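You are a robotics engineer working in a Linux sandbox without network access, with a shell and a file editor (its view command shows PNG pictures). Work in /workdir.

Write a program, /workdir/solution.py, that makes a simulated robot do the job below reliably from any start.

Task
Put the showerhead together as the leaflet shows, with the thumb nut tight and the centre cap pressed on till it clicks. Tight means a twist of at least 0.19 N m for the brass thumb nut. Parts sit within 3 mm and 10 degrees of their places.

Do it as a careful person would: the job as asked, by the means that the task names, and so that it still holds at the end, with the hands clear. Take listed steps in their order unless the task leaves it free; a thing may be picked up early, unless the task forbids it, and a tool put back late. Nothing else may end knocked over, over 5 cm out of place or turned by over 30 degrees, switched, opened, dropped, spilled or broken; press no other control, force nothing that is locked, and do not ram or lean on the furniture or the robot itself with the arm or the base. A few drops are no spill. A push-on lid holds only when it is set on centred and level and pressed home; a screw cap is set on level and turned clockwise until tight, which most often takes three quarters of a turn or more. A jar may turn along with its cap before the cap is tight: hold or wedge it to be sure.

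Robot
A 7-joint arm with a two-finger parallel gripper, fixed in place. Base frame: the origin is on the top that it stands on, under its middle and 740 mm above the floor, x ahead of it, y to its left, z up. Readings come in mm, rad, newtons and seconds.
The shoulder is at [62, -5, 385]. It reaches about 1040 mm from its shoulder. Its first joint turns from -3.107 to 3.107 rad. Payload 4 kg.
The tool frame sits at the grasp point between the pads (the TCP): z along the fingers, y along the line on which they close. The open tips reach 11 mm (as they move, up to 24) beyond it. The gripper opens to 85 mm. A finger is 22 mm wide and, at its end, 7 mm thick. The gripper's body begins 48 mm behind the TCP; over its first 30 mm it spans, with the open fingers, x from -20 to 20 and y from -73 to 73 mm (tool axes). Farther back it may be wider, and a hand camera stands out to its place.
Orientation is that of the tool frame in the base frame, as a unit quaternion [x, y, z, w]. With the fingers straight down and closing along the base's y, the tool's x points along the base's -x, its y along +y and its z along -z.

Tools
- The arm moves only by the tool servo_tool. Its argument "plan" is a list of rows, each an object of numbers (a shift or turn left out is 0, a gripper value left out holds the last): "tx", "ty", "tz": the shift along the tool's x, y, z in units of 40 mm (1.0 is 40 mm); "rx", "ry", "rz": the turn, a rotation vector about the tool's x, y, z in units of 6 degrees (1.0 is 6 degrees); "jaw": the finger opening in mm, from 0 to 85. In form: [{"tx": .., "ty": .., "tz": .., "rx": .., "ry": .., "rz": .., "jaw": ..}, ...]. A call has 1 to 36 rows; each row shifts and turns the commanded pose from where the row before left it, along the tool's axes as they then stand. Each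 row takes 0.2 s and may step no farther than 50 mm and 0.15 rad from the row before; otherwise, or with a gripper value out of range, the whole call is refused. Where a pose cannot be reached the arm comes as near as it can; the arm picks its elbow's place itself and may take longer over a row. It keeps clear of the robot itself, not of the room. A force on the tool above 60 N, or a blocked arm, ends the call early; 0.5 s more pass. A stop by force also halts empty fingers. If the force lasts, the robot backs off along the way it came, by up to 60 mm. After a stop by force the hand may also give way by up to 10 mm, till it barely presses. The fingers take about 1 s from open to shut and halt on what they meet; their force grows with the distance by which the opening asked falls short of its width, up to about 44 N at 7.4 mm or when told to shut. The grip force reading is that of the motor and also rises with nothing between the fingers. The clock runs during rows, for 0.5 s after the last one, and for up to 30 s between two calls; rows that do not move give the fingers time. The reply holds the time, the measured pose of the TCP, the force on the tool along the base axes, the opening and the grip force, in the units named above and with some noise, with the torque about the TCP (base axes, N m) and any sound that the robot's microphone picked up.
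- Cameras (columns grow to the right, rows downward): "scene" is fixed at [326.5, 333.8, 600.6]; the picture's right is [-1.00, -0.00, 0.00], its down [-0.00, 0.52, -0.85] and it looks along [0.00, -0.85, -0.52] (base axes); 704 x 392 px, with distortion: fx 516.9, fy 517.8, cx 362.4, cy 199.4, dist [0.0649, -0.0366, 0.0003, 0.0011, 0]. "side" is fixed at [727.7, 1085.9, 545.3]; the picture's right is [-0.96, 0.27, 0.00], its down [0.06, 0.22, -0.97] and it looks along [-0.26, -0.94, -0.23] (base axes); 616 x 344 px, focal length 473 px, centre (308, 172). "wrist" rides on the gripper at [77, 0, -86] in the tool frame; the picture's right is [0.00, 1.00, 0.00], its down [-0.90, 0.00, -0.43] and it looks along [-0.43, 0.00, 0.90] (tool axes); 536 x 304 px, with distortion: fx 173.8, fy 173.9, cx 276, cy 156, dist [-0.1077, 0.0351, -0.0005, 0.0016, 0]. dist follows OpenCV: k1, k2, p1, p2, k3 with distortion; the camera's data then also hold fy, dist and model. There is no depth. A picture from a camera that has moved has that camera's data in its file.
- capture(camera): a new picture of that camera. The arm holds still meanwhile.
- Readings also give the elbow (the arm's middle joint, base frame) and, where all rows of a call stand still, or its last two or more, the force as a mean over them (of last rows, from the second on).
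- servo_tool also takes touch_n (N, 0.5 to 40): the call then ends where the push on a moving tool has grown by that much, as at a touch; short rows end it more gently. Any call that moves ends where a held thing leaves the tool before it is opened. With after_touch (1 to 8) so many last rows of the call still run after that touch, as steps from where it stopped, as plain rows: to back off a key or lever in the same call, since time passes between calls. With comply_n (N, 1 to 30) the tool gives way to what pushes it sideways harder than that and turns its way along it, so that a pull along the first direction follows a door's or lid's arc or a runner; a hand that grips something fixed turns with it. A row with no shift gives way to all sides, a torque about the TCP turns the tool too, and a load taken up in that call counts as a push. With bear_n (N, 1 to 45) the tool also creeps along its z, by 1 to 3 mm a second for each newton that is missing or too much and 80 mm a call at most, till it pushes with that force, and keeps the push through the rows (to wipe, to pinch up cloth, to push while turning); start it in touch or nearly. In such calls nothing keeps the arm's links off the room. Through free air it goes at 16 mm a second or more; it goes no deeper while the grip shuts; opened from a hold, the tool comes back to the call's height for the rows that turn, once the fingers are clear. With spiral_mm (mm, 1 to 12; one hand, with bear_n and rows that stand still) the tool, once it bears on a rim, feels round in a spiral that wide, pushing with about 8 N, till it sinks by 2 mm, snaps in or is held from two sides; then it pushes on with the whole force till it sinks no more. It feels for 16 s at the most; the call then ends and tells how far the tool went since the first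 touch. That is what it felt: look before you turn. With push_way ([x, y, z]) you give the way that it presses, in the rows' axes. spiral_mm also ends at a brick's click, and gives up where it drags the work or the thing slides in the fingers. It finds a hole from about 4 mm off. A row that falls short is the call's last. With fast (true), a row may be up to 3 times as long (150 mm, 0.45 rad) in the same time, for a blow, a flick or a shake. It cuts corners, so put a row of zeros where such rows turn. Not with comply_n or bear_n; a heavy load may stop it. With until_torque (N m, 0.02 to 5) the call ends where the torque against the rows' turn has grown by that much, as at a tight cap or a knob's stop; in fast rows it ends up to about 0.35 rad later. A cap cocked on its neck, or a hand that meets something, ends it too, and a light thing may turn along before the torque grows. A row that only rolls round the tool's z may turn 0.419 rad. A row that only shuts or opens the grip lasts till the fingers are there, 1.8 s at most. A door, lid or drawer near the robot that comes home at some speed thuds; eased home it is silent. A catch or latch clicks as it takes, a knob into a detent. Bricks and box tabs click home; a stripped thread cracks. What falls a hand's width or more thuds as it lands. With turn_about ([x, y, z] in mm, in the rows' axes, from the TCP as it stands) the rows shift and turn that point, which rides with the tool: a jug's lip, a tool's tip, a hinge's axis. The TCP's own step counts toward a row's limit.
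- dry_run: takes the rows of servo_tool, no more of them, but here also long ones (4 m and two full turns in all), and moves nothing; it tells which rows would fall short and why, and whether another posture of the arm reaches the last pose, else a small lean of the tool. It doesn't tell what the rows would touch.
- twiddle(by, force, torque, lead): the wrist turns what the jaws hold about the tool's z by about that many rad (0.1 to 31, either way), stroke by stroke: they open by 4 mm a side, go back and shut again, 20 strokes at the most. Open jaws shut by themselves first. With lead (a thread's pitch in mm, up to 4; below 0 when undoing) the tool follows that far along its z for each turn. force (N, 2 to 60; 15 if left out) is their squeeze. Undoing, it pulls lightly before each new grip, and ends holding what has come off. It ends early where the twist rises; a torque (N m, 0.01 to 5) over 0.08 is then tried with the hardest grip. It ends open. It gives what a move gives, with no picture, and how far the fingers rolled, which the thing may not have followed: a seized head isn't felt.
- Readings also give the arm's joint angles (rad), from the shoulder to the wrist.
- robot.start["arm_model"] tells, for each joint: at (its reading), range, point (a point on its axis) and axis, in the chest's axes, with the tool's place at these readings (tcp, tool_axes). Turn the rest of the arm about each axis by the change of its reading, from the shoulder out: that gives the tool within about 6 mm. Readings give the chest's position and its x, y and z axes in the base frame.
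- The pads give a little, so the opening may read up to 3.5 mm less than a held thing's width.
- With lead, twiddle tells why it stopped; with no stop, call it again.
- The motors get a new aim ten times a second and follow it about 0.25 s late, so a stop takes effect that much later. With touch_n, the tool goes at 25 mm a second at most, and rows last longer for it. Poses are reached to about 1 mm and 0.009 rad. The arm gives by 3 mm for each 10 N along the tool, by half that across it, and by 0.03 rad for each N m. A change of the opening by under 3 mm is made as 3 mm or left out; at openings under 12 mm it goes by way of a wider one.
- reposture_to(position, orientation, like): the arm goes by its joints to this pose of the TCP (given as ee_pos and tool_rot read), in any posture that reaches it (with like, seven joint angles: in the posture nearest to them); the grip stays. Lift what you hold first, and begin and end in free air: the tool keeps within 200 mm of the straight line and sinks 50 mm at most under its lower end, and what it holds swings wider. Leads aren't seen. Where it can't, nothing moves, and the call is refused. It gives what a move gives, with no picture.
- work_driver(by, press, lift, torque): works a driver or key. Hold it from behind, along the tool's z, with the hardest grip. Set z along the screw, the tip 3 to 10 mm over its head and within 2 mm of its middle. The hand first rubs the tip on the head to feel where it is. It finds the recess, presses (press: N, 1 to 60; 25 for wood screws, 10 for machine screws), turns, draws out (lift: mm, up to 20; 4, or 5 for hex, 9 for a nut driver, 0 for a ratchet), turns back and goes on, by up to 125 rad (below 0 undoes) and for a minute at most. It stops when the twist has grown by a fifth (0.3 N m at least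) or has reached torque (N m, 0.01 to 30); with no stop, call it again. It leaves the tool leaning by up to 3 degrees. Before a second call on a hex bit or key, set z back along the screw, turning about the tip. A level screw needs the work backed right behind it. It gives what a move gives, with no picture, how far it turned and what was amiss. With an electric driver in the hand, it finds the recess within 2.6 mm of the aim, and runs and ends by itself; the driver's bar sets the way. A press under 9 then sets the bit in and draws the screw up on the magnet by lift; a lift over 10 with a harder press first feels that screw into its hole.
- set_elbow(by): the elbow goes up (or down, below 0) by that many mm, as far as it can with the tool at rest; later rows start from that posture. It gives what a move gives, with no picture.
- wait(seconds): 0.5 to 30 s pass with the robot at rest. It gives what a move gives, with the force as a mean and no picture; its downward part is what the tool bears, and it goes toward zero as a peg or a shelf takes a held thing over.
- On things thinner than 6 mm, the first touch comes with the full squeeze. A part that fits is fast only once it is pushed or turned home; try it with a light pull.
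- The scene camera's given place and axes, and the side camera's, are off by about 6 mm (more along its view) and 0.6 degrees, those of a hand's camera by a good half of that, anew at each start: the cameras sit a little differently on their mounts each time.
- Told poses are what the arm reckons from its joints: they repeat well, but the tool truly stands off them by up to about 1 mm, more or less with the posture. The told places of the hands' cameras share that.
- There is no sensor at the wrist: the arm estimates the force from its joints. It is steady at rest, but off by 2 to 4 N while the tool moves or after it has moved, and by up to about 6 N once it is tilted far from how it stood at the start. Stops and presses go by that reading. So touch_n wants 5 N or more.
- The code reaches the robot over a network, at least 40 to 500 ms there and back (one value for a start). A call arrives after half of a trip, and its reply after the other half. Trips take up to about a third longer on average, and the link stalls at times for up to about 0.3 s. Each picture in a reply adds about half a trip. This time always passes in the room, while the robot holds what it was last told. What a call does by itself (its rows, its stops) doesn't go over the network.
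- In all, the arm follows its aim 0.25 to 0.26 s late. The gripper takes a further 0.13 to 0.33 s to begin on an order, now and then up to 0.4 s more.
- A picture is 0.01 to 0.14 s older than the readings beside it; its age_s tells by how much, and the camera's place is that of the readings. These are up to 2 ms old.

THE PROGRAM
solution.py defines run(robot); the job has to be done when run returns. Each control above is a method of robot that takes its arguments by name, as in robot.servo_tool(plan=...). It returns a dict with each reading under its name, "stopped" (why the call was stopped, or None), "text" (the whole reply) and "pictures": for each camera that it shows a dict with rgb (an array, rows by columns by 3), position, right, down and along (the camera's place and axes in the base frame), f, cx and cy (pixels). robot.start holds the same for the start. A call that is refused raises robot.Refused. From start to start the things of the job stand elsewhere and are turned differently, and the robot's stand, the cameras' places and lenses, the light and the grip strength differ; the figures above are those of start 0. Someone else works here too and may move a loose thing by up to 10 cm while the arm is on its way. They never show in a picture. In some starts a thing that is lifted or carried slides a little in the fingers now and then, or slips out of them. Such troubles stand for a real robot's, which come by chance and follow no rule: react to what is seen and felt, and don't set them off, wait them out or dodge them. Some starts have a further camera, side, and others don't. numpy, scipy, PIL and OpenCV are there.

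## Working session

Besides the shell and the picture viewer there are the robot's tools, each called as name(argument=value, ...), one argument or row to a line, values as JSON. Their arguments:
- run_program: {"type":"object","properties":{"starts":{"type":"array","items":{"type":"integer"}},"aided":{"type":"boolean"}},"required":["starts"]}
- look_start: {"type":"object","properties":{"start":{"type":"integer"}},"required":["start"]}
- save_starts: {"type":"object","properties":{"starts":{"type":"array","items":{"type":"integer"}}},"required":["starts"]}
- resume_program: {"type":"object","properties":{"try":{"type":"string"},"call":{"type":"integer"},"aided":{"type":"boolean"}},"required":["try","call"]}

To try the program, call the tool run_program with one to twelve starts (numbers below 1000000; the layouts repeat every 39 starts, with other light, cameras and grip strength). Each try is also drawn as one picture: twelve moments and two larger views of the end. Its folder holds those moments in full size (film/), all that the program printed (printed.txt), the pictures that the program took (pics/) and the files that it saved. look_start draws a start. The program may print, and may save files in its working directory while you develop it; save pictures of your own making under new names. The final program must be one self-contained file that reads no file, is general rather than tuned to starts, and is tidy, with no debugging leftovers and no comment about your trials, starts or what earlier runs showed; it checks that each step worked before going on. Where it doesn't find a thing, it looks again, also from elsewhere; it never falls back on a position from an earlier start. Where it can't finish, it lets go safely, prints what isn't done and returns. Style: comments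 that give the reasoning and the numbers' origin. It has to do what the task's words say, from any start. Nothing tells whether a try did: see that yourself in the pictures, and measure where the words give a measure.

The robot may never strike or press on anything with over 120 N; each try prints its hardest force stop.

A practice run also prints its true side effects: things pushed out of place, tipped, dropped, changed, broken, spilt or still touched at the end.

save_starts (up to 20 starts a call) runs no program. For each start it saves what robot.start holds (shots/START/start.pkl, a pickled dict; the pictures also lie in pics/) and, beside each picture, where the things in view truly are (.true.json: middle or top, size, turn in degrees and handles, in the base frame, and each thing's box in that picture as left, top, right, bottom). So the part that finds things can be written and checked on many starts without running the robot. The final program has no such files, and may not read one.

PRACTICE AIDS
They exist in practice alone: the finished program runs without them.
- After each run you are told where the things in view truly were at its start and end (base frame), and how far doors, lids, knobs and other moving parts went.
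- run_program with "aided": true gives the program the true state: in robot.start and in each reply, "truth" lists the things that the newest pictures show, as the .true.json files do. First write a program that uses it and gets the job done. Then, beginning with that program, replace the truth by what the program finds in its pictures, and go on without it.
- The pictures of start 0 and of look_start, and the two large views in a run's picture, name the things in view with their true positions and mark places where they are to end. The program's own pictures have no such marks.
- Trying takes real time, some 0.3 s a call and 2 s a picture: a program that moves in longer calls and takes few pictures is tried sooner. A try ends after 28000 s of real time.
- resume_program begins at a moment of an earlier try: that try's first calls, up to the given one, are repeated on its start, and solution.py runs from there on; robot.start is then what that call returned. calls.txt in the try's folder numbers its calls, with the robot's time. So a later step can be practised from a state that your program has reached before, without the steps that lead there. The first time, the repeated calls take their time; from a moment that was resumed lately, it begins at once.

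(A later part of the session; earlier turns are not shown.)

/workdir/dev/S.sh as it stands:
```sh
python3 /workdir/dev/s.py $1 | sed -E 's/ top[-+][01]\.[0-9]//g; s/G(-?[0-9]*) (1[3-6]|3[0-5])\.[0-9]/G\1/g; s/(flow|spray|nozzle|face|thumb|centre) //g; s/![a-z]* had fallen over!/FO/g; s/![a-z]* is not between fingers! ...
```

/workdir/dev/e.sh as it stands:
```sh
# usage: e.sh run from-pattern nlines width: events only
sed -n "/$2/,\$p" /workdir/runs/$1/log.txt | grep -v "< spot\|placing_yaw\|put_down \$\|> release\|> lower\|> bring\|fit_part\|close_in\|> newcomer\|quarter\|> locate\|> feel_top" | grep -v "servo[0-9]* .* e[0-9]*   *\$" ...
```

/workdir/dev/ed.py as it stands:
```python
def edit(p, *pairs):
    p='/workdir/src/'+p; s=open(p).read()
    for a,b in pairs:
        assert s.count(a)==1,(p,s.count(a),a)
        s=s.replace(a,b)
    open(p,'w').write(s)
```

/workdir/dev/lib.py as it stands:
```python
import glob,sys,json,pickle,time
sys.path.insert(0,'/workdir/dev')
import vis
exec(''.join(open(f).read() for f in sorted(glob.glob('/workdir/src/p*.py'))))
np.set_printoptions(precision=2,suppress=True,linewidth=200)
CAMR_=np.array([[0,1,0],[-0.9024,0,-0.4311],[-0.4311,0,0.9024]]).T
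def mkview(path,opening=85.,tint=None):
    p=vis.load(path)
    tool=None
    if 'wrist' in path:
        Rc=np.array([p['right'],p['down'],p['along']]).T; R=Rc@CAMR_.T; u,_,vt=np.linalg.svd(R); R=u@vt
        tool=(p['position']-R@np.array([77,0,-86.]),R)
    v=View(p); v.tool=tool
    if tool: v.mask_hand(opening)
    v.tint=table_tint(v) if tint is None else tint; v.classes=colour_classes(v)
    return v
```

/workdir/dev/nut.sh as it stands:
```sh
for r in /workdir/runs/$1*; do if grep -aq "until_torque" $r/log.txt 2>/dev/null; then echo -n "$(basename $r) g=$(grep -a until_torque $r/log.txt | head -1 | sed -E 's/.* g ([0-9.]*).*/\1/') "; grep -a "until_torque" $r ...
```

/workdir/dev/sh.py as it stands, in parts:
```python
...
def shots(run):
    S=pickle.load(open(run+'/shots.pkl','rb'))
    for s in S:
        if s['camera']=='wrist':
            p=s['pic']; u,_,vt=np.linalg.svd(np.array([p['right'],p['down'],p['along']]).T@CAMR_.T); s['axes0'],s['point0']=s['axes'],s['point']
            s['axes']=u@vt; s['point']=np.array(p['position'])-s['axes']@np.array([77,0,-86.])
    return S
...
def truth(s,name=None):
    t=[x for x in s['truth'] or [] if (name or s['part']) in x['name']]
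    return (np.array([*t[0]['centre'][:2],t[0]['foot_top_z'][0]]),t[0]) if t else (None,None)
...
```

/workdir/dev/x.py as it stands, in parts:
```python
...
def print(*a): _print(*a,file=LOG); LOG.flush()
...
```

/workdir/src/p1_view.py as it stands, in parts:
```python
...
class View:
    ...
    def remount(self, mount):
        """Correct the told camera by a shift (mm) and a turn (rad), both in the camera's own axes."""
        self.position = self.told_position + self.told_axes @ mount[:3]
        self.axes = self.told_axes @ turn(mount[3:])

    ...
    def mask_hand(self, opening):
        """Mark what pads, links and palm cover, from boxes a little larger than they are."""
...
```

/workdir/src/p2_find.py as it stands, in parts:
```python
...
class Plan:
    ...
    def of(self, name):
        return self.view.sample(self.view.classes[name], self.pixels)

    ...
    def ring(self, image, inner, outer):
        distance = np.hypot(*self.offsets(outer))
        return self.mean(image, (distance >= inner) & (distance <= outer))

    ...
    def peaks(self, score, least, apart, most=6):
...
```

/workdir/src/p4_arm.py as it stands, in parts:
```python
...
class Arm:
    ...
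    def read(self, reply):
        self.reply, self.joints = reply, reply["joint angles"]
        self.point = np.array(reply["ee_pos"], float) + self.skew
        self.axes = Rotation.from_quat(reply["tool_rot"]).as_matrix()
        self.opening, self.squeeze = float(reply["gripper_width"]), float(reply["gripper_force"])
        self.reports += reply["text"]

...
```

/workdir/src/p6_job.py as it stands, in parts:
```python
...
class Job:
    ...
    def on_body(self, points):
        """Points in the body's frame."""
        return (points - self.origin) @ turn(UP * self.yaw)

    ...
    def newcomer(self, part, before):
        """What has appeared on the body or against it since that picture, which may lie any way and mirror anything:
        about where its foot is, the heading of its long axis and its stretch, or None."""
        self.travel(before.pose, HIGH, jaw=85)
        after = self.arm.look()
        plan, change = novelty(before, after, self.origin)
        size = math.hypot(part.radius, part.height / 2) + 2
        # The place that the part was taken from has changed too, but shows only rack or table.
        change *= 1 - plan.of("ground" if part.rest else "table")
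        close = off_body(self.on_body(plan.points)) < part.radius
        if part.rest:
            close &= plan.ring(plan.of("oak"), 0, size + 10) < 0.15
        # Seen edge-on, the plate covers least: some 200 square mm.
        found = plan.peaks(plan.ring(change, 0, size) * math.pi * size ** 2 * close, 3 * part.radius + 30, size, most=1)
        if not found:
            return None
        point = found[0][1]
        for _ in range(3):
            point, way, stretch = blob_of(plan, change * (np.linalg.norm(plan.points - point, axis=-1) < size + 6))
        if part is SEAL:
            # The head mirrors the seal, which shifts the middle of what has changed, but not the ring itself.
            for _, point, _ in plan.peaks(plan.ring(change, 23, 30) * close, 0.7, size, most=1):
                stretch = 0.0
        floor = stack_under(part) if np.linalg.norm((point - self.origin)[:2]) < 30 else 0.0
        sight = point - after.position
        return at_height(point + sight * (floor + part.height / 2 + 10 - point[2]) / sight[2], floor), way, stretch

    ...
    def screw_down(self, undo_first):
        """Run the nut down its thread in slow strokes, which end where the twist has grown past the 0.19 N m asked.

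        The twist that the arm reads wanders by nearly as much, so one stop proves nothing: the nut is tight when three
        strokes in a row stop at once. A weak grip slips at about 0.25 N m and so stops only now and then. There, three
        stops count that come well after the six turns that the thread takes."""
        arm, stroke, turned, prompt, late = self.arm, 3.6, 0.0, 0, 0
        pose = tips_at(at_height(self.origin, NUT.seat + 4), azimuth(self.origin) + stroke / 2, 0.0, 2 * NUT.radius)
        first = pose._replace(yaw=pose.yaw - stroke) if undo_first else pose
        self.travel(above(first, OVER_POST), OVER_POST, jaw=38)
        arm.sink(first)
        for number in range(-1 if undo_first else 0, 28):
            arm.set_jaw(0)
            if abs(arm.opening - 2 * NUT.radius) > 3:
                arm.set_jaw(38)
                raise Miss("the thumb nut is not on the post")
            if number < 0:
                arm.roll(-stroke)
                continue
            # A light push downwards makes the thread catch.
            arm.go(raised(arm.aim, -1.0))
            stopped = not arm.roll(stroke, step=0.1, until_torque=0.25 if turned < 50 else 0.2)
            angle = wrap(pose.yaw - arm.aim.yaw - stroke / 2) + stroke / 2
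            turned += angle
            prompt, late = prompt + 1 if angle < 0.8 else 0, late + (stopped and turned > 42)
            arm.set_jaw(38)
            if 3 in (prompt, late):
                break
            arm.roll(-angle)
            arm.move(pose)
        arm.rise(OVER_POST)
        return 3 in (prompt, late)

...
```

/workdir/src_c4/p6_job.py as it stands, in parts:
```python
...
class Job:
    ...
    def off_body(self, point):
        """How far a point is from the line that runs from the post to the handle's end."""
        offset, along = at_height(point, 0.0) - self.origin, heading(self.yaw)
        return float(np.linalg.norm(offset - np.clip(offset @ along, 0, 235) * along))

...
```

run_program(
  starts=[125,126,127,128,129,130,131,132,133,134,135,136],
)

```text
start 125: the program ran to its end; ended at 574 s after 319 calls; force stops 0; side effects: none; picture: runs/063_start125/film.png
truly, at the start (base frame, mm): green flow limiter middle [343.0, -662.0, 10.0], turned -36.0 degrees; black seal middle [402.0, -555.0, 20.0], turned 143.0 degrees; orange rotor middle [562.0, -544.0, 5.0], turned 6.0 degrees; white spray chamber middle [332.0, -306.0, 11.0], turned 96.0 degrees; blue nozzle mat middle [464.0, -602.0, 25.0], turned 163.0 degrees; chrome face plate middle [526.0, -649.0, 22.0], turned 128.0 degrees; brass thumb nut middle [131.0, -384.0, 5.0], turned 64.0 degrees; white centre cap middle [86.0, -361.0, 7.0], turned -71.0 degrees; leaflet middle [204.0, -725.0, 133.0], turned 137.0 degrees
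truly, at the end (base frame, mm): black seal middle [353.0, -425.0, 39.0], turned 158.0 degrees; orange rotor middle [353.0, -425.0, 55.0], turned -4.0 degrees; white spray chamber middle [354.0, -424.0, 53.0], turned 76.0 degrees; blue nozzle mat middle [354.0, -424.0, 68.0], turned -176.0 degrees; chrome face plate middle [354.0, -424.0, 70.0], turned 97.0 degrees; brass thumb nut middle [354.0, -424.0, 77.0], turned 85.0 degrees; white centre cap middle [354.0, -424.0, 90.0], turned -40.0 degrees; oak peg board middle [464.0, -602.0, 13.0], turned 143.0 degrees; leaflet middle [204.0, -725.0, 133.0], turned 137.0 degrees
The showerhead is put together.

start 126: the program ran to its end; ended at 553 s after 312 calls; force stops 0; side effects: none; picture: runs/063_start126/film.png
truly, at the start (base frame, mm): green flow limiter middle [204.0, -230.0, 10.0], turned -110.0 degrees; black seal middle [370.0, -511.0, 20.0], turned 157.0 degrees; orange rotor middle [191.0, -482.0, 5.0], turned 76.0 degrees; white spray chamber middle [108.0, -176.0, 11.0], turned 10.0 degrees; blue nozzle mat middle [441.0, -542.0, 25.0], turned 177.0 degrees; chrome face plate middle [513.0, -572.0, 22.0], turned 142.0 degrees; brass thumb nut middle [90.0, -305.0, 5.0], turned 159.0 degrees; white centre cap middle [309.0, -248.0, 7.0], turned -152.0 degrees; oak peg board middle [441.0, -542.0, 13.0], turned 157.0 degrees
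truly, at the end (base frame, mm): green flow limiter middle [267.0, -356.0, 41.0], turned 107.0 degrees; black seal middle [284.0, -354.0, 39.0], turned -123.0 degrees; orange rotor middle [283.0, -354.0, 55.0], turned 72.0 degrees; white spray chamber middle [283.0, -353.0, 53.0], turned 24.0 degrees; blue nozzle mat middle [283.0, -353.0, 68.0], turned -172.0 degrees; chrome face plate middle [283.0, -354.0, 70.0], turned 99.0 degrees; brass thumb nut middle [283.0, -353.0, 77.0], turned 174.0 degrees; white centre cap middle [283.0, -353.0, 90.0], turned -165.0 degrees; oak peg board middle [441.0, -542.0, 13.0], turned 157.0 degrees; leaflet middle [-21.0, -572.0, 133.0], turned 147.0 degrees
The showerhead is put together.

start 127: the program ran to its end; ended at 744 s after 325 calls; force stops 0; side effects: none; picture: runs/063_start127/film.png
truly, at the start (base frame, mm): green flow limiter middle [439.0, -476.0, 10.0], turned -144.0 degrees; black seal middle [404.0, -550.0, 20.0], turned 126.0 degrees; orange rotor middle [375.0, -364.0, 5.0], turned -80.0 degrees; white spray chamber middle [24.0, -399.0, 11.0], turned -123.0 degrees; blue nozzle mat middle [449.0, -613.0, 25.0], turned 146.0 degrees; chrome face plate middle [495.0, -677.0, 22.0], turned 111.0 degrees; brass thumb nut middle [167.0, -351.0, 5.0], turned 75.0 degrees; white centre cap middle [232.0, -367.0, 7.0], turned -33.0 degrees; leaflet middle [144.0, -755.0, 133.0], turned 153.0 degrees; oak peg board middle [449.0, -613.0, 13.0], turned 126.0 degrees
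truly, at the end (base frame, mm): green flow limiter middle [303.0, -463.0, 41.0], turned 102.0 degrees; black seal middle [318.0, -460.0, 39.0], turned -125.0 degrees; orange rotor middle [318.0, -460.0, 55.0], turned -85.0 degrees; white spray chamber middle [318.0, -460.0, 53.0], turned -91.0 degrees; blue nozzle mat middle [318.0, -460.0, 68.0], turned 95.0 degrees; chrome face plate middle [318.0, -460.0, 70.0], turned 95.0 degrees; brass thumb nut middle [318.0, -460.0, 77.0], turned 34.0 degrees; white centre cap middle [318.0, -460.0, 90.0], turned -75.0 degrees; oak peg board middle [449.0, -613.0, 13.0], turned 126.0 degrees; leaflet middle [144.0, -755.0, 133.0], turned 153.0 degrees
The showerhead is put together.

start 128: the program ran to its end; ended at 861 s after 458 calls; force stops 0; side effects: none; picture: runs/063_start128/film.png
truly, at the start (base frame, mm): green flow limiter middle [217.0, -375.0, 10.0], turned -140.0 degrees; black seal middle [197.0, -603.0, 20.0], turned 167.0 degrees; orange rotor middle [356.0, -460.0, 5.0], turned 174.0 degrees; white spray chamber middle [-1.0, -268.0, 11.0], turned 157.0 degrees; blue nozzle mat middle [273.0, -621.0, 25.0], turned -173.0 degrees; chrome face plate middle [349.0, -639.0, 22.0], turned 152.0 degrees; brass thumb nut middle [91.0, -541.0, 5.0], turned 50.0 degrees; white centre cap middle [122.0, -330.0, 7.0], turned -68.0 degrees
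truly, at the end (base frame, mm): green flow limiter middle [126.0, -427.0, 41.0], turned 54.0 degrees; black seal middle [141.0, -425.0, 39.0], turned -114.0 degrees; orange rotor middle [141.0, -424.0, 55.0], turned 146.0 degrees; white spray chamber middle [141.0, -425.0, 53.0], turned -179.0 degrees; blue nozzle mat middle [141.0, -424.0, 68.0], turned -175.0 degrees; chrome face plate middle [142.0, -424.0, 70.0], turned 95.0 degrees; brass thumb nut middle [141.0, -424.0, 77.0], turned 67.0 degrees; white centre cap middle [141.0, -424.0, 90.0], turned -114.0 degrees; oak peg board middle [273.0, -621.0, 13.0], turned 167.0 degrees; leaflet middle [5.0, -732.0, 133.0], turned 143.0 degrees
The showerhead is put together.

start 129: the program ran to its end; ended at 712 s after 358 calls; force stops 0; side effects: none; picture: runs/063_start129/film.png
truly, at the start (base frame, mm): green flow limiter middle [458.0, -166.0, 10.0], turned -135.0 degrees; black seal middle [698.0, -200.0, 20.0], turned 152.0 degrees; orange rotor middle [669.0, -87.0, 5.0], turned -75.0 degrees; white spray chamber middle [590.0, -324.0, 11.0], turned -167.0 degrees; blue nozzle mat middle [767.0, -236.0, 25.0], turned 172.0 degrees; chrome face plate middle [836.0, -272.0, 22.0], turned 137.0 degrees; brass thumb nut middle [275.0, -405.0, 5.0], turned 37.0 degrees; white centre cap middle [391.0, -374.0, 7.0], turned 18.0 degrees; leaflet middle [627.0, -545.0, 133.0], turned 178.0 degrees
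truly, at the end (base frame, mm): green flow limiter middle [541.0, -213.0, 41.0], turned 72.0 degrees; black seal middle [550.0, -200.0, 39.0], turned -87.0 degrees; orange rotor middle [550.0, -200.0, 55.0], turned -87.0 degrees; white spray chamber middle [550.0, -200.0, 53.0], turned -162.0 degrees; blue nozzle mat middle [550.0, -200.0, 68.0], turned 145.0 degrees; chrome face plate middle [550.0, -200.0, 70.0], turned 141.0 degrees; brass thumb nut middle [550.0, -200.0, 77.0], turned -178.0 degrees; white centre cap middle [550.0, -200.0, 90.0], turned 98.0 degrees; oak peg board middle [766.0, -235.0, 13.0], turned 152.0 degrees; leaflet middle [627.0, -545.0, 133.0], turned 178.0 degrees
The showerhead is put together.

start 130: the program ran to its end; ended at 579 s after 302 calls; force stops 0; side effects: none; picture: runs/063_start130/film.png
truly, at the start (base frame, mm): green flow limiter middle [737.0, 129.0, 10.0], turned -39.0 degrees; black seal middle [383.0, 323.0, 20.0], turned -14.0 degrees; orange rotor middle [457.0, 229.0, 5.0], turned -60.0 degrees; white spray chamber middle [823.0, 408.0, 11.0], turned -22.0 degrees; blue nozzle mat middle [307.0, 342.0, 25.0], turned 6.0 degrees; chrome face plate middle [231.0, 361.0, 22.0], turned -29.0 degrees; brass thumb nut middle [566.0, 393.0, 5.0], turned -119.0 degrees; white centre cap middle [666.0, 168.0, 7.0], turned 131.0 degrees; leaflet middle [486.0, 557.0, 133.0], turned -3.0 degrees; oak peg board middle [307.0, 342.0, 13.0], turned -14.0 degrees
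truly, at the end (base frame, mm): green flow limiter middle [559.0, 263.0, 41.0], turned 9.0 degrees; black seal middle [550.0, 250.0, 39.0], turned 15.0 degrees; orange rotor middle [551.0, 250.0, 55.0], turned -90.0 degrees; white spray chamber middle [551.0, 250.0, 53.0], turned -23.0 degrees; blue nozzle mat middle [550.0, 250.0, 68.0], turned -38.0 degrees; chrome face plate middle [550.0, 250.0, 70.0], turned -39.0 degrees; brass thumb nut middle [550.0, 250.0, 77.0], turned -86.0 degrees; white centre cap middle [550.0, 250.0, 90.0], turned 139.0 degrees; oak peg board middle [307.0, 342.0, 13.0], turned -14.0 degrees; leaflet middle [486.0, 557.0, 133.0], turned -3.0 degrees
The showerhead is put together.

start 131: the program ran to its end; ended at 746 s after 351 calls; force stops 0; side effects: none; picture: runs/063_start131/film.png
truly, at the start (base frame, mm): green flow limiter middle [411.0, 238.0, 10.0], turned -150.0 degrees; black seal middle [727.0, 160.0, 20.0], turned 143.0 degrees; orange rotor middle [527.0, 285.0, 5.0], turned -24.0 degrees; white spray chamber middle [613.0, -4.0, 11.0], turned -109.0 degrees; blue nozzle mat middle [789.0, 113.0, 25.0], turned 163.0 degrees; chrome face plate middle [851.0, 66.0, 22.0], turned 128.0 degrees; brass thumb nut middle [571.0, 214.0, 5.0], turned -174.0 degrees; white centre cap middle [511.0, 183.0, 7.0], turned -22.0 degrees
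truly, at the end (base frame, mm): green flow limiter middle [591.0, 87.0, 41.0], turned 48.0 degrees; black seal middle [600.0, 100.0, 39.0], turned 133.0 degrees; orange rotor middle [600.0, 100.0, 55.0], turned -44.0 degrees; white spray chamber middle [600.0, 100.0, 53.0], turned -65.0 degrees; blue nozzle mat middle [600.0, 100.0, 68.0], turned 140.0 degrees; chrome face plate middle [600.0, 100.0, 70.0], turned 141.0 degrees; brass thumb nut middle [600.0, 100.0, 77.0], turned 63.0 degrees; white centre cap middle [600.0, 100.0, 90.0], turned -33.0 degrees; oak peg board middle [789.0, 113.0, 13.0], turned 143.0 degrees; leaflet middle [529.0, -220.0, 133.0], turned 179.0 degrees
The showerhead is put together.

start 132: the program ran to its end; ended at 789 s after 355 calls; force stops 0; side effects: none; picture: runs/063_start132/film.png
truly, at the start (base frame, mm): green flow limiter middle [198.0, -359.0, 10.0], turned 112.0 degrees; black seal middle [322.0, -570.0, 20.0], turned 117.0 degrees; orange rotor middle [414.0, -415.0, 5.0], turned -1.0 degrees; white spray chamber middle [-8.0, -395.0, 11.0], turned 116.0 degrees; blue nozzle mat middle [357.0, -639.0, 25.0], turned 137.0 degrees; chrome face plate middle [392.0, -709.0, 22.0], turned 102.0 degrees; brass thumb nut middle [71.0, -349.0, 5.0], turned -143.0 degrees; white centre cap middle [159.0, -575.0, 7.0], turned 169.0 degrees
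truly, at the end (base frame, mm): green flow limiter middle [232.0, -463.0, 41.0], turned -34.0 degrees; black seal middle [248.0, -459.0, 39.0], turned -128.0 degrees; orange rotor middle [247.0, -460.0, 55.0], turned -23.0 degrees; white spray chamber middle [247.0, -459.0, 53.0], turned 136.0 degrees; blue nozzle mat middle [247.0, -460.0, 68.0], turned -171.0 degrees; chrome face plate middle [248.0, -459.0, 70.0], turned 99.0 degrees; brass thumb nut middle [247.0, -460.0, 77.0], turned -20.0 degrees; white centre cap middle [247.0, -460.0, 90.0], turned 125.0 degrees; oak peg board middle [357.0, -639.0, 13.0], turned 117.0 degrees; leaflet middle [-10.0, -659.0, 133.0], turned 139.0 degrees
The showerhead is put together.

start 133: the program ran to its end; ended at 720 s after 328 calls; force stops 0; side effects: none; picture: runs/063_start133/film.png
truly, at the start (base frame, mm): green flow limiter middle [470.0, -485.0, 10.0], turned -84.0 degrees; black seal middle [250.0, -551.0, 20.0], turned 140.0 degrees; orange rotor middle [431.0, -525.0, 5.0], turned -139.0 degrees; white spray chamber middle [158.0, -283.0, 11.0], turned -164.0 degrees; blue nozzle mat middle [310.0, -601.0, 25.0], turned 160.0 degrees; chrome face plate middle [370.0, -650.0, 22.0], turned 125.0 degrees; brass thumb nut middle [62.0, -290.0, 5.0], turned -121.0 degrees; white centre cap middle [239.0, -199.0, 7.0], turned 177.0 degrees; leaflet middle [51.0, -635.0, 133.0], turned 139.0 degrees; oak peg board middle [310.0, -601.0, 13.0], turned 140.0 degrees
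truly, at the end (base frame, mm): green flow limiter middle [232.0, -391.0, 41.0], turned 153.0 degrees; black seal middle [247.0, -388.0, 39.0], turned 161.0 degrees; orange rotor middle [248.0, -389.0, 55.0], turned -149.0 degrees; white spray chamber middle [248.0, -389.0, 53.0], turned 160.0 degrees; blue nozzle mat middle [248.0, -389.0, 68.0], turned -173.0 degrees; chrome face plate middle [247.0, -389.0, 70.0], turned 99.0 degrees; brass thumb nut middle [248.0, -389.0, 77.0], turned -109.0 degrees; white centre cap middle [248.0, -389.0, 90.0], turned 161.0 degrees; oak peg board middle [310.0, -601.0, 13.0], turned 140.0 degrees; leaflet middle [51.0, -635.0, 133.0], turned 139.0 degrees
The showerhead is put together.

start 134: the program ran to its end; ended at 561 s after 307 calls; force stops 0; side effects: none; picture: runs/063_start134/film.png
truly, at the start (base frame, mm): green flow limiter middle [528.0, -508.0, 10.0], turned 142.0 degrees; black seal middle [396.0, -565.0, 20.0], turned 113.0 degrees; orange rotor middle [268.0, -352.0, 5.0], turned -24.0 degrees; white spray chamber middle [33.0, -284.0, 11.0], turned 137.0 degrees; blue nozzle mat middle [426.0, -637.0, 25.0], turned 133.0 degrees; chrome face plate middle [456.0, -709.0, 22.0], turned 98.0 degrees; brass thumb nut middle [152.0, -348.0, 5.0], turned 41.0 degrees; white centre cap middle [8.0, -511.0, 7.0], turned 12.0 degrees; oak peg board middle [426.0, -637.0, 13.0], turned 113.0 degrees; leaflet middle [186.0, -778.0, 133.0], turned 141.0 degrees
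truly, at the end (base frame, mm): green flow limiter middle [303.0, -463.0, 41.0], turned 21.0 degrees; black seal middle [318.0, -460.0, 39.0], turned 147.0 degrees; orange rotor middle [319.0, -460.0, 55.0], turned -59.0 degrees; white spray chamber middle [318.0, -459.0, 53.0], turned 172.0 degrees; blue nozzle mat middle [318.0, -460.0, 68.0], turned 101.0 degrees; chrome face plate middle [318.0, -459.0, 70.0], turned 98.0 degrees; brass thumb nut middle [318.0, -460.0, 77.0], turned -4.0 degrees; white centre cap middle [318.0, -460.0, 90.0], turned 46.0 degrees; oak peg board middle [426.0, -637.0, 13.0], turned 113.0 degrees; leaflet middle [186.0, -778.0, 133.0], turned 141.0 degrees
The showerhead is put together.

start 135: the program ran to its end; ended at 678 s after 351 calls; force stops 0; side effects: none; picture: runs/063_start135/film.png
truly, at the start (base frame, mm): green flow limiter middle [342.0, -446.0, 10.0], turned 2.0 degrees; black seal middle [166.0, -660.0, 20.0], turned 145.0 degrees; orange rotor middle [275.0, -500.0, 5.0], turned 61.0 degrees; white spray chamber middle [125.0, -391.0, 11.0], turned -141.0 degrees; blue nozzle mat middle [229.0, -704.0, 25.0], turned 165.0 degrees; chrome face plate middle [293.0, -749.0, 22.0], turned 130.0 degrees; brass thumb nut middle [117.0, -296.0, 5.0], turned 122.0 degrees; white centre cap middle [-20.0, -451.0, 7.0], turned 171.0 degrees
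truly, at the end (base frame, mm): green flow limiter middle [162.0, -533.0, 41.0], turned -107.0 degrees; black seal middle [177.0, -531.0, 39.0], turned 155.0 degrees; orange rotor middle [177.0, -530.0, 55.0], turned 95.0 degrees; white spray chamber middle [177.0, -531.0, 53.0], turned -146.0 degrees; blue nozzle mat middle [177.0, -530.0, 68.0], turned -175.0 degrees; chrome face plate middle [177.0, -530.0, 70.0], turned 97.0 degrees; brass thumb nut middle [177.0, -530.0, 77.0], turned 95.0 degrees; white centre cap middle [177.0, -530.0, 90.0], turned -155.0 degrees; oak peg board middle [230.0, -705.0, 13.0], turned 145.0 degrees; leaflet middle [69.0, -857.0, 133.0], turned 146.0 degrees
The showerhead is put together.

start 136: the program ran to its end; ended at 588 s after 327 calls; force stops 0; side effects: none; picture: runs/063_start136/film.png
truly, at the start (base frame, mm): green flow limiter middle [544.0, -431.0, 10.0], turned 114.0 degrees; black seal middle [265.0, -551.0, 20.0], turned 165.0 degrees; orange rotor middle [560.0, -612.0, 5.0], turned 64.0 degrees; white spray chamber middle [333.0, -243.0, 11.0], turned 19.0 degrees; blue nozzle mat middle [340.0, -571.0, 25.0], turned -175.0 degrees; chrome face plate middle [416.0, -591.0, 22.0], turned 150.0 degrees; brass thumb nut middle [211.0, -256.0, 5.0], turned 81.0 degrees; white centre cap middle [243.0, -442.0, 7.0], turned -173.0 degrees; leaflet middle [6.0, -579.0, 133.0], turned 125.0 degrees; oak peg board middle [340.0, -571.0, 13.0], turned 165.0 degrees
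truly, at the end (base frame, mm): black seal middle [283.0, -354.0, 39.0], turned -117.0 degrees; orange rotor middle [283.0, -353.0, 55.0], turned 54.0 degrees; white spray chamber middle [283.0, -353.0, 53.0], turned 3.0 degrees; blue nozzle mat middle [283.0, -353.0, 68.0], turned -172.0 degrees; chrome face plate middle [283.0, -354.0, 70.0], turned -172.0 degrees; brass thumb nut middle [283.0, -353.0, 77.0], turned 18.0 degrees; white centre cap middle [283.0, -353.0, 90.0], turned -164.0 degrees; oak peg board middle [340.0, -571.0, 13.0], turned 165.0 degrees; leaflet middle [6.0, -579.0, 133.0], turned 125.0 degrees
The showerhead is put together.
```

```bash
cd /workdir; sh dev/S.sh 063 520; sh dev/nut.sh 063
```

```text
== 063_start125 The showerhead is put together.
   limi: G4 32.2 | seal: G 37.0 | roto: G4 49.9 | cham: G 43.0 | mat: G4 63.7 | plat: G16 69.0 | nut: G 79.5 screwT | cap: G <snap> 82.7 79.1
== 063_start126 The showerhead is put together.
   limi: G 32.7 | seal: G 37.2 | roto: G 50.1 | cham: G-16 43.6 | mat: G 64.6 | plat: G4 67.6 | nut: G 79.5 screwT | cap: G 84.2 <snap> 79.4
== 063_start127 The showerhead is put together.
   limi: G 32.3 | seal: G 38.5 | roto: G 49.8 | cham: G 43.0 | mat: G4 64.2 | plat: G16 69.5 | nut: G 79.0 screwT | cap: REPOS G <snap> 82.8 79.2
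== 063_start128 The showerhead is put together.
   limi: G 32.4 | seal: G 37.2 | roto: G 50.3 | cham: G 42.8 | mat: G 69.3 69.6 63.9 | plat: G 68.6 | nut: G NB G G G-24 G-24 G-24 G G 79.4 screwT top+3.0 top+2.9 top+2.7 screwT | cap: G <snap> 83.0 82.7
== 063_start129 The showerhead is put together.
   limi: G 32.3 | seal: G 37.5 | roto: G 70.5 70.6 50.3 | cham: G 52.0 52.4 42.9 | mat: G8 69.5 70.0 65.0 | plat: G20 69.5 | nut: G <thud> LEFT#196 ! tool)! G G 79.5 screwT | cap: G 88.9 89.2 84.2 <snap> 79.7
== 063_start130 The showerhead is put together.
   limi: G 33.1 | seal: G 37.0 | roto: G 50.1 | cham: G32 42.9 | mat: G 63.8 | plat: G 67.6 | nut: G 79.2 screwT | cap: G 84.0 <snap> 80.0
== 063_start131 The showerhead is put together.
   limi: G 33.1 | seal: G 37.0 | roto: G 49.8 | cham: G 43.1 | mat: G4 69.0 69.8 64.2 | plat: G16 69.2 | nut: G NB G 79.5 screwT | cap: G 84.2 <snap> 83.2
== 063_start132 The showerhead is put together.
   limi: G 32.6 | seal: G 37.0 | roto: G 69.9 70.0 50.5 | cham: G 43.3 | mat: G 69.1 69.5 64.8 | plat: G12 69.1 | nut: G 79.7 screwT top+6.7 top+6.7 top+6.8 screwT | cap: G 83.9 <snap> 79.6
== 063_start133 The showerhead is put together.
   limi: G 33.3 | seal: G 37.4 | roto: G 50.0 | cham: G 42.8 | mat: G 64.2 | plat: G4 MOVED G4 69.1 | nut: G 79.5 screwT | cap: REPOS G-4 <snap> 82.9 81.6
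== 063_start134 The showerhead is put together.
   limi: G 32.6 | seal: G 37.8 | roto: G 50.2 | cham: G 43.2 | mat: G4 64.2 | plat: G20 86.4 87.7 68.0 | nut: G 79.6 screwT | cap: G 83.9 <snap> 82.7
== 063_start135 The showerhead is put together.
   limi: G 32.7 | seal: G 39.8 top+4.3 | roto: G 70.0 70.0 49.3 | cham: G 43.2 | mat: G4 64.0 | plat: G16 69.3 | nut: G 78.9 screwT | cap: G 84.0 <snap> 79.4
== 063_start136 The showerhead is put together.
   limi: G 32.5 | seal: G 38.4 | roto: G16 50.1 | cham: G 52.9 53.1 43.1 | mat: G 69.2 69.7 64.3 | plat: G 69.3 | nut: G 79.2 screwT | cap: G <snap> 82.8 82.8
063_start125 g=28.8 - R36 - R6 - R4 R8 - - - R36 - R7 - R7 R3 R3 

063_start126 g=28.2 - R17 - R33 - R14 R36 - - - - R4 R22 R8 R8 R3 

063_start127 g=20.3 - R12 - - R8 R5 - R28 - - - R28 - - R3 R32 R8 R12 

063_start128 g=39.9 R17 R6 - R4 R14 - - - R5 R8 R9 - - - R36 - - R13 R2 R2 R2 

063_start129 g=32.7 - R23 - - - - R36 - R32 - - R4 R3 R7 

063_start130 g=28.5 - - - - - - - - - - R16 R4 R3 R5 

063_start131 g=39.8 R3 - R6 - R8 - - - R3 R10 - - - - R30 R8 R3 R3 

063_start132 g=28.3 R8 R7 R5 R11 - R23 R14 - - - - - - - - R12 R6 R3 R3 

063_start133 g=33.9 - - - - - - - R5 R28 - R14 - R9 R11 R4 R3 R4 

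063_start134 g=43.3 - - - - - - - - - - R22 R2 R2 R2 

063_start135 g=24.3 - - - R35 - - - - - R36 R26 R2 R3 R3 

063_start136 g=40.9 - - - - - - - - - R35 R3 R14 R10 R3 R3 R3 
```

```bash
cd /workdir; grep -l -a "crack" runs/0[5-6]*/log.txt; sh dev/e.sh 063_start128 "> fit thumb" 95 190
```

```text
> fit thumb nut 
 > begin_part 
 #172 shot31 wrist 
 > fetch thumb nut 
 #174 shot32 wrist 
 #176 shot33 wrist 
 < locate [[90.4 -541.32 5. ],[0. 0. 1.],[view,view]]
 < choose_grip P([90.4 -541.32 25.49],-160,0)
 #179 shot34 wrist 
 > grip thumb nut [90.4 -541.32 -0. ] P([90.4 -541.32 25.49],-160,0) 
 #181 t322 servo6 [90.61 -541.06 25.01] w 37.1 g 0.0 T8 
 ! grip Miss('the thumb nut is not between the fingers')
 ! fetch Miss('the thumb nut is not between the fingers')
 > clear_body thumb nut view 
 #189 shot35 wrist 
 < newcomer [[64.17 -431.13 0. ],0.15,0.66]
 < choose_grip P([62.78 -423.25 24.99],-80,0)
 > grip thumb nut [64.17 -431.13 0. ] P([62.78 -423.25 24.99],-80,0) {'clear': np.float64(105.00634956187774)}
 #193 t343 servo21 [60.92 -417.96 53.92] w 38.1 g 0.0 T8 ["row 17: touch] 
 ! grip Miss('the thumb nut is not between the fingers')
 #204 shot36 wrist 
 < newcomer [[58.6 -432.68 0. ],0.45,0.62]
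 < choose_grip P([66.11 -435.41 24.99],-20,0)
 > grip thumb nut [58.6 -432.68 0. ] P([66.11 -435.41 24.99],-20,0) {'clear': np.float64(105.00634956187774)}
 #208 t366 servo22 [66.32 -437.97 49.02] w 38.4 g 4.8 T8 ["row 20: touch] 
 ! grip Miss('the thumb nut is not between the fingers')
 #217 shot37 wrist 
 < newcomer [[63.44 -431.84 0. ],0.28,0.87]
 < choose_grip P([57.09 -420.83 27.19],120,-24)
 > grip thumb nut [63.44 -431.84 0. ] P([57.09 -420.83 27.19],120,-24) {'clear': np.float64(102.8066065561552)}
 #221 t391 servo21 [57.71 -420.97 57.22] w 37.7 g 0.1 T8 ["row 17: touch] 
 ! grip Miss('the thumb nut is not between the fingers')
 #230 shot38 wrist 
 < newcomer [[62.44 -431.94 0. ],0.28,0.82]
 < choose_grip P([56.08 -420.93 27.19],120,-24)
 > grip thumb nut [62.44 -431.94 0. ] P([56.08 -420.93 27.19],120,-24) {'clear': np.float64(102.8066065561552)}
 #234 t418 servo21 [56.41 -420.76 57.42] w 37.7 g 0.0 T8 ["row 17: touch] 
 ! grip Miss('the thumb nut is not between the fingers')
 #243 shot39 wrist 
 < newcomer [[63.66 -430.74 0. ],-0.08,0.59]
 < choose_grip P([62.01 -433.59 27.19],60,-24)
 > grip thumb nut [63.66 -430.74 0. ] P([62.01 -433.59 27.19],60,-24) {'clear': np.float64(102.8066065561552)}
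 #247 t444 servo21 [62.12 -434.69 58.42] w 37.1 g 0.4 T8 ["row 17: touch] 
 ! grip Miss('the thumb nut is not between the fingers')
 #256 shot40 wrist 
 < newcomer [[57.27 -431.8 0. ],0.33,0.89]
 < choose_grip P([55.88 -423.92 24.99],-80,0)
 > grip thumb nut [57.27 -431.8 0. ] P([55.88 -423.92 24.99],-80,0) {'clear': np.float64(105.00634956187774)}
 #260 t468 servo22 [55.22 -418.99 53.52] w 37.1 g 0.4 T8 ["row 18: touch] 
 ! grip Miss('the thumb nut is not between the fingers')
 < clear_body False
 > fetch thumb nut 
 #271 shot41 wrist 
 #273 shot42 wrist 
 < locate [[170.5 -502.71 5. ],[0. 0. 1.],[view,view]]
 < choose_grip P([170.5 -502.71 25.49],-125,0)
 #276 shot43 wrist 
 > grip thumb nut [170.5 -502.71 -0. ] P([170.5 -502.71 25.49],-125,0) 
 #278 t491 servo7 [170.03 -502.86 25.02] w 37.1 g 0.0 T8 
 #280 t494 servo3 [170.13 -502.06 40.52] w 25.2 g 40.0 T25 foot 15.6
 > feel_down [140.99 -424.96 79.1 ] 4.89 
 #284 t500 servo7 [140.83 -424.96 104.32] w 25.2 g 40.0 T8 ["row 7: touch] foot 79.4
 < feel_down 0.30
 > screw_down False 
 #289 t510 servo8 [140.63 -424.86 99.22] w 38.4 g 0.1 T8 
 #292 t519 servo36 [140.73 -424.76 99.12] w 25.8 g 39.9 {'until_torque': 0.25} ['row 17: the torque grew by the amount asked; c=m'] 
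 #298 t528 servo36 [140.33 -424.96 100.42] w 25.8 g 39.6 {'until_torque': 0.25} ['row 6: the torque grew by the amount asked; c=m'] 
 #304 t546 servo36 [140.63 -424.86 99.22] w 25.8 g 39.6 {'until_torque': 0.25} 
 #310 t556 servo36 [141.63 -424.76 100.22] w 25.5 g 39.7 {'until_torque': 0.25} ['row 4: the torque grew by the amount asked; c=m'] 
 #316 t568 servo36 [141.03 -425.26 99.82] w 25.8 g 39.5 {'until_torque': 0.25} ['row 14: the torque grew by the amount asked; c=m'] 
 #322 t583 servo36 [140.63 -425.06 99.62] w 25.2 g 40.2 {'until_torque': 0.25} 
 #328 t600 servo36 [140.63 -425.06 99.52] w 25.2 g 40.2 {'until_torque': 0.25} 
 #334 t618 servo36 [140.93 -424.96 99.42] w 25.5 g 39.6 {'until_torque': 0.25} 
 #340 t628 servo36 [141.03 -424.96 99.82] w 25.5 g 40.1 {'until_torque': 0.25} ['row 5: the torque grew by the amount asked; c=m'] 
 #346 t637 servo36 [140.63 -424.96 100.12] w 25.8 g 39.7 {'until_torque': 0.25} ['row 8: the torque grew by the amount asked; c=m'] 
 #352 t646 servo36 [141.13 -425.06 100.32] w 25.8 g 39.4 {'until_torque': 0.25} ['row 9: the torque grew by the amount asked; c=m'] 
 < screw_down True
 > hover [140.99 -424.96 82. ] 0 13.00 
 < hover P([140.99 -424.96 106.39],10,0)
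 #356 t653 servo9 [141.43 -424.76 109.42] w 12.9 g 0.3 T10 ["row 8: touch] 
 < feel_top 3.03
 > hover [140.99 -424.96 82. ] 0 13.00 
 < hover P([140.99 -424.96 106.39],10,0)
 #359 t657 servo9 [141.13 -424.26 109.32] w 12.9 g 0.1 T18 ["row 9: touch] 
 < feel_top 2.93
 > hover [140.99 -424.96 82. ] 0 13.00 
 < hover P([140.99 -424.96 106.39],10,0)
 #362 t661 servo9 [140.93 -424.76 109.12] w 12.9 g 0.0 T10 ["row 8: touch] 
 < feel_top 2.73
 > screw_down True 
 #366 t671 servo8 [141.33 -424.36 99.82] w 37.7 g 0.0 T8 
 #371 t687 servo36 [141.33 -424.76 100.02] w 25.5 g 40.1 {'until_torque': 0.25} 
 #377 t706 servo36 [141.03 -425.06 99.02] w 25.2 g 39.5 {'until_torque': 0.25} 
 #383 t723 servo36 [140.53 -424.86 98.72] w 25.2 g 39.5 {'until_torque': 0.25} 
 #389 t742 servo36 [140.73 -424.86 99.42] w 25.5 g 39.8 {'until_torque': 0.25} ['row 36: the torque grew by the amount asked; c=m'] 
```

```bash
cd /workdir; cat dev/t55.py; cat dev/sh.py
```

```text
exec(open('/workdir/dev/sh.py').read())
S=shots('/workdir/runs/054_start111')
b=mk(S[23]); print(S[23]['stack'])
ims=[]
for k in (54,57,58):
    s=S[k]; a=mk(s); print(k,s['stack'],s['point'],S[23]['point'])
    plan,ch=novelty(b,a,s['origin'])
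    n=ch.shape[0]; c=slice(n//2-110,n//2+110)
    ims+=[cv2.resize(x[c,c],None,fx=1.8,fy=1.8) for x in (vis.gain(View.sample(b.rgb,Plan(b,s['origin'],290,25.,1.5).pixels)),vis.gain(View.sample(a.rgb,plan.pixels)),np.uint8(np.dstack([ch*255]*3)))]
vis.save('/workdir/dev/o.png',vis.grid(ims,3))
exec(open('/workdir/dev/lib.py').read())
def shots(run):
    S=pickle.load(open(run+'/shots.pkl','rb'))
    for s in S:
        if s['camera']=='wrist':
            p=s['pic']; u,_,vt=np.linalg.svd(np.array([p['right'],p['down'],p['along']]).T@CAMR_.T); s['axes0'],s['point0']=s['axes'],s['point']
            s['axes']=u@vt; s['point']=np.array(p['position'])-s['axes']@np.array([77,0,-86.])
    return S
def mk(s,classes=True,mount=None):
    v=View(s['pic']); v.tool=(s['point'],s['axes']) if s['camera']=='wrist' else None
    if v.tool: v.remount(s['mount'] if mount is None else mount); v.mask_hand(s['opening'])
    if classes: v.tint=table_tint(v); v.classes=colour_classes(v)
    return v
def partof(s): return [p for p in PARTS if p.name==s['part']][0]
def truth(s,name=None):
    t=[x for x in s['truth'] or [] if (name or s['part']) in x['name']]
    return (np.array([*t[0]['centre'][:2],t[0]['foot_top_z'][0]]),t[0]) if t else (None,None)
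def draw(v,outs,o,A,h,size=340):
    px=v.project(o); x0,y0=px[0]-h,px[1]-h; k=size/(2*h)
    M=np.array([[k,0,-(x0)*k],[0,k,-(y0)*k]]); im=cv2.warpAffine(vis.gain(v.rgb),M,(size,size),flags=cv2.INTER_CUBIC)
    for ol in outs:
        if len(ol.points):
            for p in v.project(o+ol.points@A.T): cv2.circle(im,(int(round((p[0]-x0)*k)),int(round((p[1]-y0)*k))),1,(255,0,255),-1)
    return im
```

```bash
cd /workdir; sed -e "s/054_start111/063_start128/; s/S\[23\]/S[31]/g; s/(54,57,58)/(35,38)/" dev/t55.py > dev/t56.py; python3 dev/t56.py; grep -a -n "#17[2-9]\|#18[0-9] " runs/063_start128/log.txt | cut -c1-200; grep -a -A3 "#179 shot34" runs/063_start128/log.txt | cut -c1-200
```

```text
['fit']
35 ['fit', 'clear_body', 'newcomer'] [ 125.72 -349.1   310.31] [ 126.6  -349.07  308.89]
38 ['fit', 'clear_body', 'newcomer'] [ 127.34 -349.24  308.6 ] [ 126.6  -349.07  308.89]
366: #172 shot31 wrist 
375:   #173 t312 servo6 [ 105.41 -564.54  309.2 ] F [ 1.1 -1.2 -2. ] Tz 0.14 w 85.3 g 0.1 J3 -0.06 J7 -0.03 e711   
376:   #174 shot32 wrist 
379:    #175 t314 servo5 [  85.61 -468.65  149.7 ] F [ 0.6  0.4 -0.6] Tz 0.03 w 85.3 g 0.0 J3 -0.06 J7 -0.04 e705   
380:    #176 shot33 wrist 
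386:  #177 t317 servo10 [  90.7  -541.75  149.51] F [-0.8 -0.4 -0.6] Tz 0.12 w 37.1 g 0.1 J3 0.29 J7 -1.05 e666   
387:  #178 t318 servo2 [  90.   -541.05   70.71] F [-0.9 -0.8  0. ] Tz 0.01 w 37.1 g 0.0 J3 0.26 J7 -1.01 e621   
388:  #179 shot34 wrist 
391:   #180 t320 servo2 [  90.61 -541.46   55.41] F [-0.7 -1.3  0.9] Tz 0.01 w 37.1 g 0.1 J3 0.26 J7 -1.01 e612   
392:   #181 t322 servo6 [  90.61 -541.06   25.01] F [ 1.2 -0.4  1.3] Tz -0.1 w 37.1 g 0.0 J3 0.24 J7 -1.00 e591 {'touch_n': 8.0}  
393:   #182 t323 servo3 [  90.51 -541.16   25.21] F [ 1.2 -0.3  1.2] Tz -0.09 w 0.0 g 29.3 J3 0.24 J7 -1.00 e591   
395:    #183 t325 servo3 [  90.61 -541.16   25.21] F [ 1.1 -0.4  1.2] Tz -0.11 w 34.7 g 0.0 J3 0.24 J7 -1.00 e591   
396:    #184 t326 servo3 [  90.41 -541.76   40.61] F [ 0.2 -0.2 -0.5] Tz -0.05 w 34.7 g 0.1 J3 0.25 J7 -1.00 e601   
397:    #185 t328 servo3 [  91.11 -541.06  129.81] F [ 1.  -1.3 -2.6] Tz 0.1 w 34.7 g 0.1 J3 0.28 J7 -1.05 e657   
401:  #186 t329 servo1 [  90.51 -541.06  150.41] F [-0.1 -1.5 -1.2] Tz 0.07 w 34.7 g 0.0 J3 0.29 J7 -1.05 e667   
404:   #187 t331 servo6 [  90.91 -540.96  309.71] F [ 0.9 -1.3 -1.7] Tz 0.07 w 34.7 g 0.0 J3 0.36 J7 -1.10 e723   
405:   #188 t334 servo11 [ 125.51 -348.96  309.91] F [-0.4 -0.7  0.4] Tz 0.03 w 85.3 g 0.1 J3 0.04 J7 0.02 e795   
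406:   #189 shot35 wrist 
  #179 shot34 wrist 
  < fit_part Fit([  90.5  -541.95   -0.  ],1.00,0.14)
  > grip thumb nut [  90.4  -541.32   -0.  ] P([  90.4  -541.32   25.49],-160,0) 
   #180 t320 servo2 [  90.61 -541.46   55.41] F [-0.7 -1.3  0.9] Tz 0.01 w 37.1 g 0.1 J3 0.26 J7 -1.01 e612   
```

View /workdir/dev/o.png

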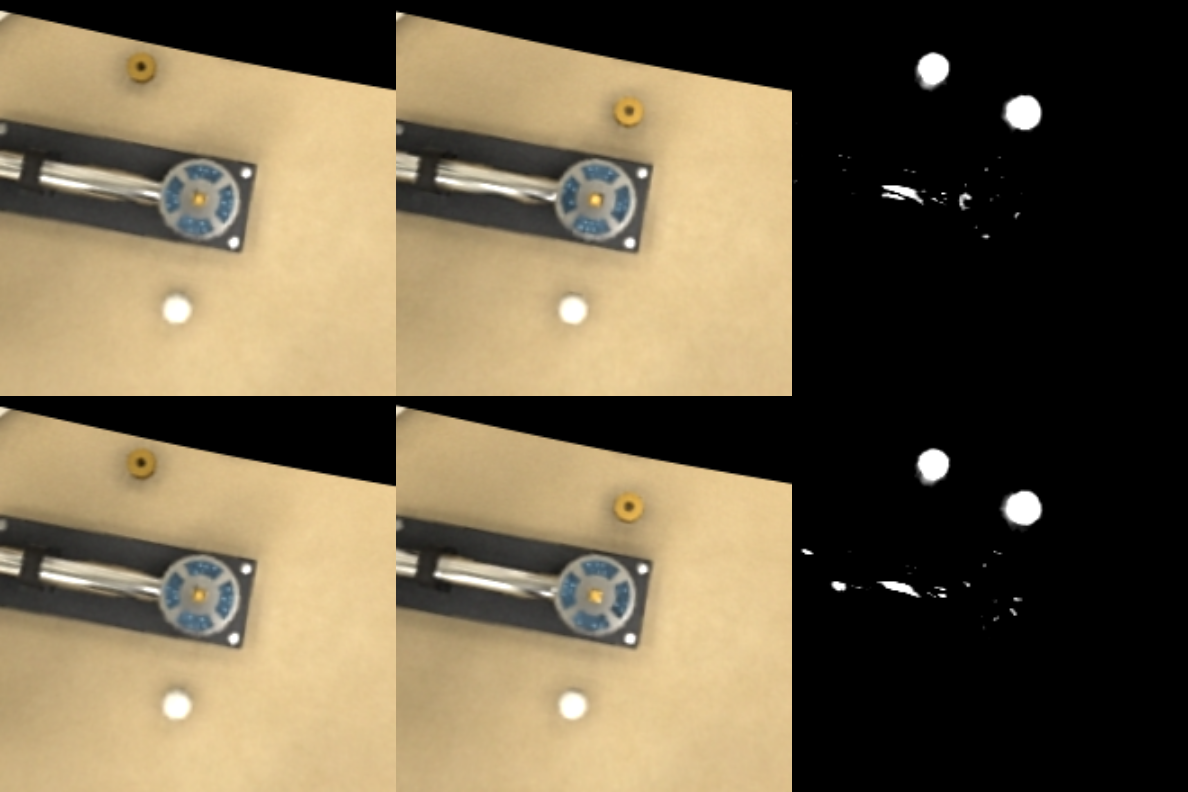

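```bash
cd /workdir; cp -r src /tmp/src_old; python3 - <<'E'
exec(open('dev/ed.py').read())
edit('p6_job.py',
('''        close = off_body(self.on_body(plan.points)) < part.radius
        if part.rest:
            close &= plan.ring(plan.of("oak"), 0, size + 10) < 0.15
        # Seen edge-on, the plate covers least: some 200 square mm.
        found = plan.peaks(plan.ring(change, 0, size) * math.pi * size ** 2 * close, 3 * part.radius + 30, size, most=1)
''','''        points = self.on_body(plan.points)
        close = off_body(points) < part.radius
        if part.rest:
            close &= plan.ring(plan.of("oak"), 0, size + 10) < 0.15
        # What the chrome handle mirrors changes by itself. Of the parts, the plate on edge covers least: 200 square mm.
        area = math.pi * size ** 2 * plan.ring(change * ((abs(points[..., 1]) > 14) | (points[..., 0] < 37)), 0, size)
        found = plan.peaks(area * close, 3 * part.radius + 30, size, most=1)
'''),
('''        The twist that the arm reads wanders by nearly as much, so one stop proves nothing: the nut is tight when three
        strokes in a row stop at once. A weak grip slips at about 0.25 N m and so stops only now and then. There, three
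        stops count that come well after the six turns that the thread takes."""''',
'''        The twist that the arm reads wanders by nearly as much, so that a few stops prove nothing: the nut is tight when
        six strokes in a row stop at once. A weak grip slips at about 0.25 N m and so stops only now and then. There,
        three stops count that come well after the six turns (38 rad) that the thread takes."""'''),
('range(-1 if undo_first else 0, 28)','range(-1 if undo_first else 0, 32)'),
('''            if 3 in (prompt, late):
                break
''','''            if prompt == 6 or late == 3:
                break
'''),
('return 3 in (prompt, late)','return prompt == 6 or late == 3'))
E
cat dev/lib.py; cat > dev/t57.py <<'E'
import sys,glob,re,types
exec(open('/workdir/dev/sh.py').read())
def load(d):
    g={}; exec(''.join(open(f).read() for f in sorted(glob.glob(d+'/p*.py'))),g); return g
old,new=load('/tmp/src_old'),load('/workdir/src')
def one(g,b,a,s):
    def m(s):
        v=g['View'](s['pic']); v.tool=(s['point'],s['axes']); v.remount(s['mount']); v.mask_hand(s['opening']); v.tint=g['table_tint'](v); v.classes=g['colour_classes'](v); return v
    j=g['Job'].__new__(g['Job']); j.origin,j.yaw=s['origin'],s['yaw']; j.travel=lambda *a,**k:None
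    av=m(a); j.arm=types.SimpleNamespace(look=lambda:av)
    return j.newcomer([p for p in g['PARTS'] if p.name==s['part']][0],m(b))
n=0
for r in sorted(glob.glob('/workdir/runs/0[3-6]*')):
    try: S=shots(r)
    except Exception: continue
    b=None
    for k,s in enumerate(S):
        if s['camera']!='wrist': continue
        if s['stack']==['fit']: b=s
        if s['stack'] and s['stack'][-1]=='newcomer' and b and b['part']==s['part'] and np.linalg.norm(b['point']-s['point'])<6:
            o,w=one(old,b,s,s),one(new,b,s,s); n+=1
            if (o is None)!=(w is None) or (o is not None and np.linalg.norm(o[0]-w[0])>2):
                print(r[-12:],k,s['part'],o and o[0].round(),w and w[0].round(),truth(s)[0],flush=True)
print(n)
E
timeout 550 python3 dev/t57.py
```

```text
import glob,sys,json,pickle,time
sys.path.insert(0,'/workdir/dev')
import vis
exec(''.join(open(f).read() for f in sorted(glob.glob('/workdir/src/p*.py'))))
np.set_printoptions(precision=2,suppress=True,linewidth=200)
CAMR_=np.array([[0,1,0],[-0.9024,0,-0.4311],[-0.4311,0,0.9024]]).T
def mkview(path,opening=85.,tint=None):
    p=vis.load(path)
    tool=None
    if 'wrist' in path:
        Rc=np.array([p['right'],p['down'],p['along']]).T; R=Rc@CAMR_.T; u,_,vt=np.linalg.svd(R); R=u@vt
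        tool=(p['position']-R@np.array([77,0,-86.]),R)
    v=View(p); v.tool=tool
    if tool: v.mask_hand(opening)
    v.tint=table_tint(v) if tint is None else tint; v.classes=colour_classes(v)
    return v
s/039_start4 32 rotor [ 299. -473.   50.] [ 333. -459.   50.] [  -5. -401.    0.]
s/039_start4 33 rotor [ 298. -473.   50.] [ 333. -460.   50.] [  -5. -401.    0.]
054_start111 57 nozzle mat [ 109. -538.    0.] None None
063_start128 35 thumb nut [  64. -431.    0.] None None
063_start128 36 thumb nut [  59. -433.    0.] None None
063_start128 37 thumb nut [  63. -432.    0.] None None
063_start128 38 thumb nut [  63. -432.    0.] None None
063_start128 39 thumb nut [  64. -431.    0.] None None
063_start128 40 thumb nut [  57. -432.    0.] None None
420
```

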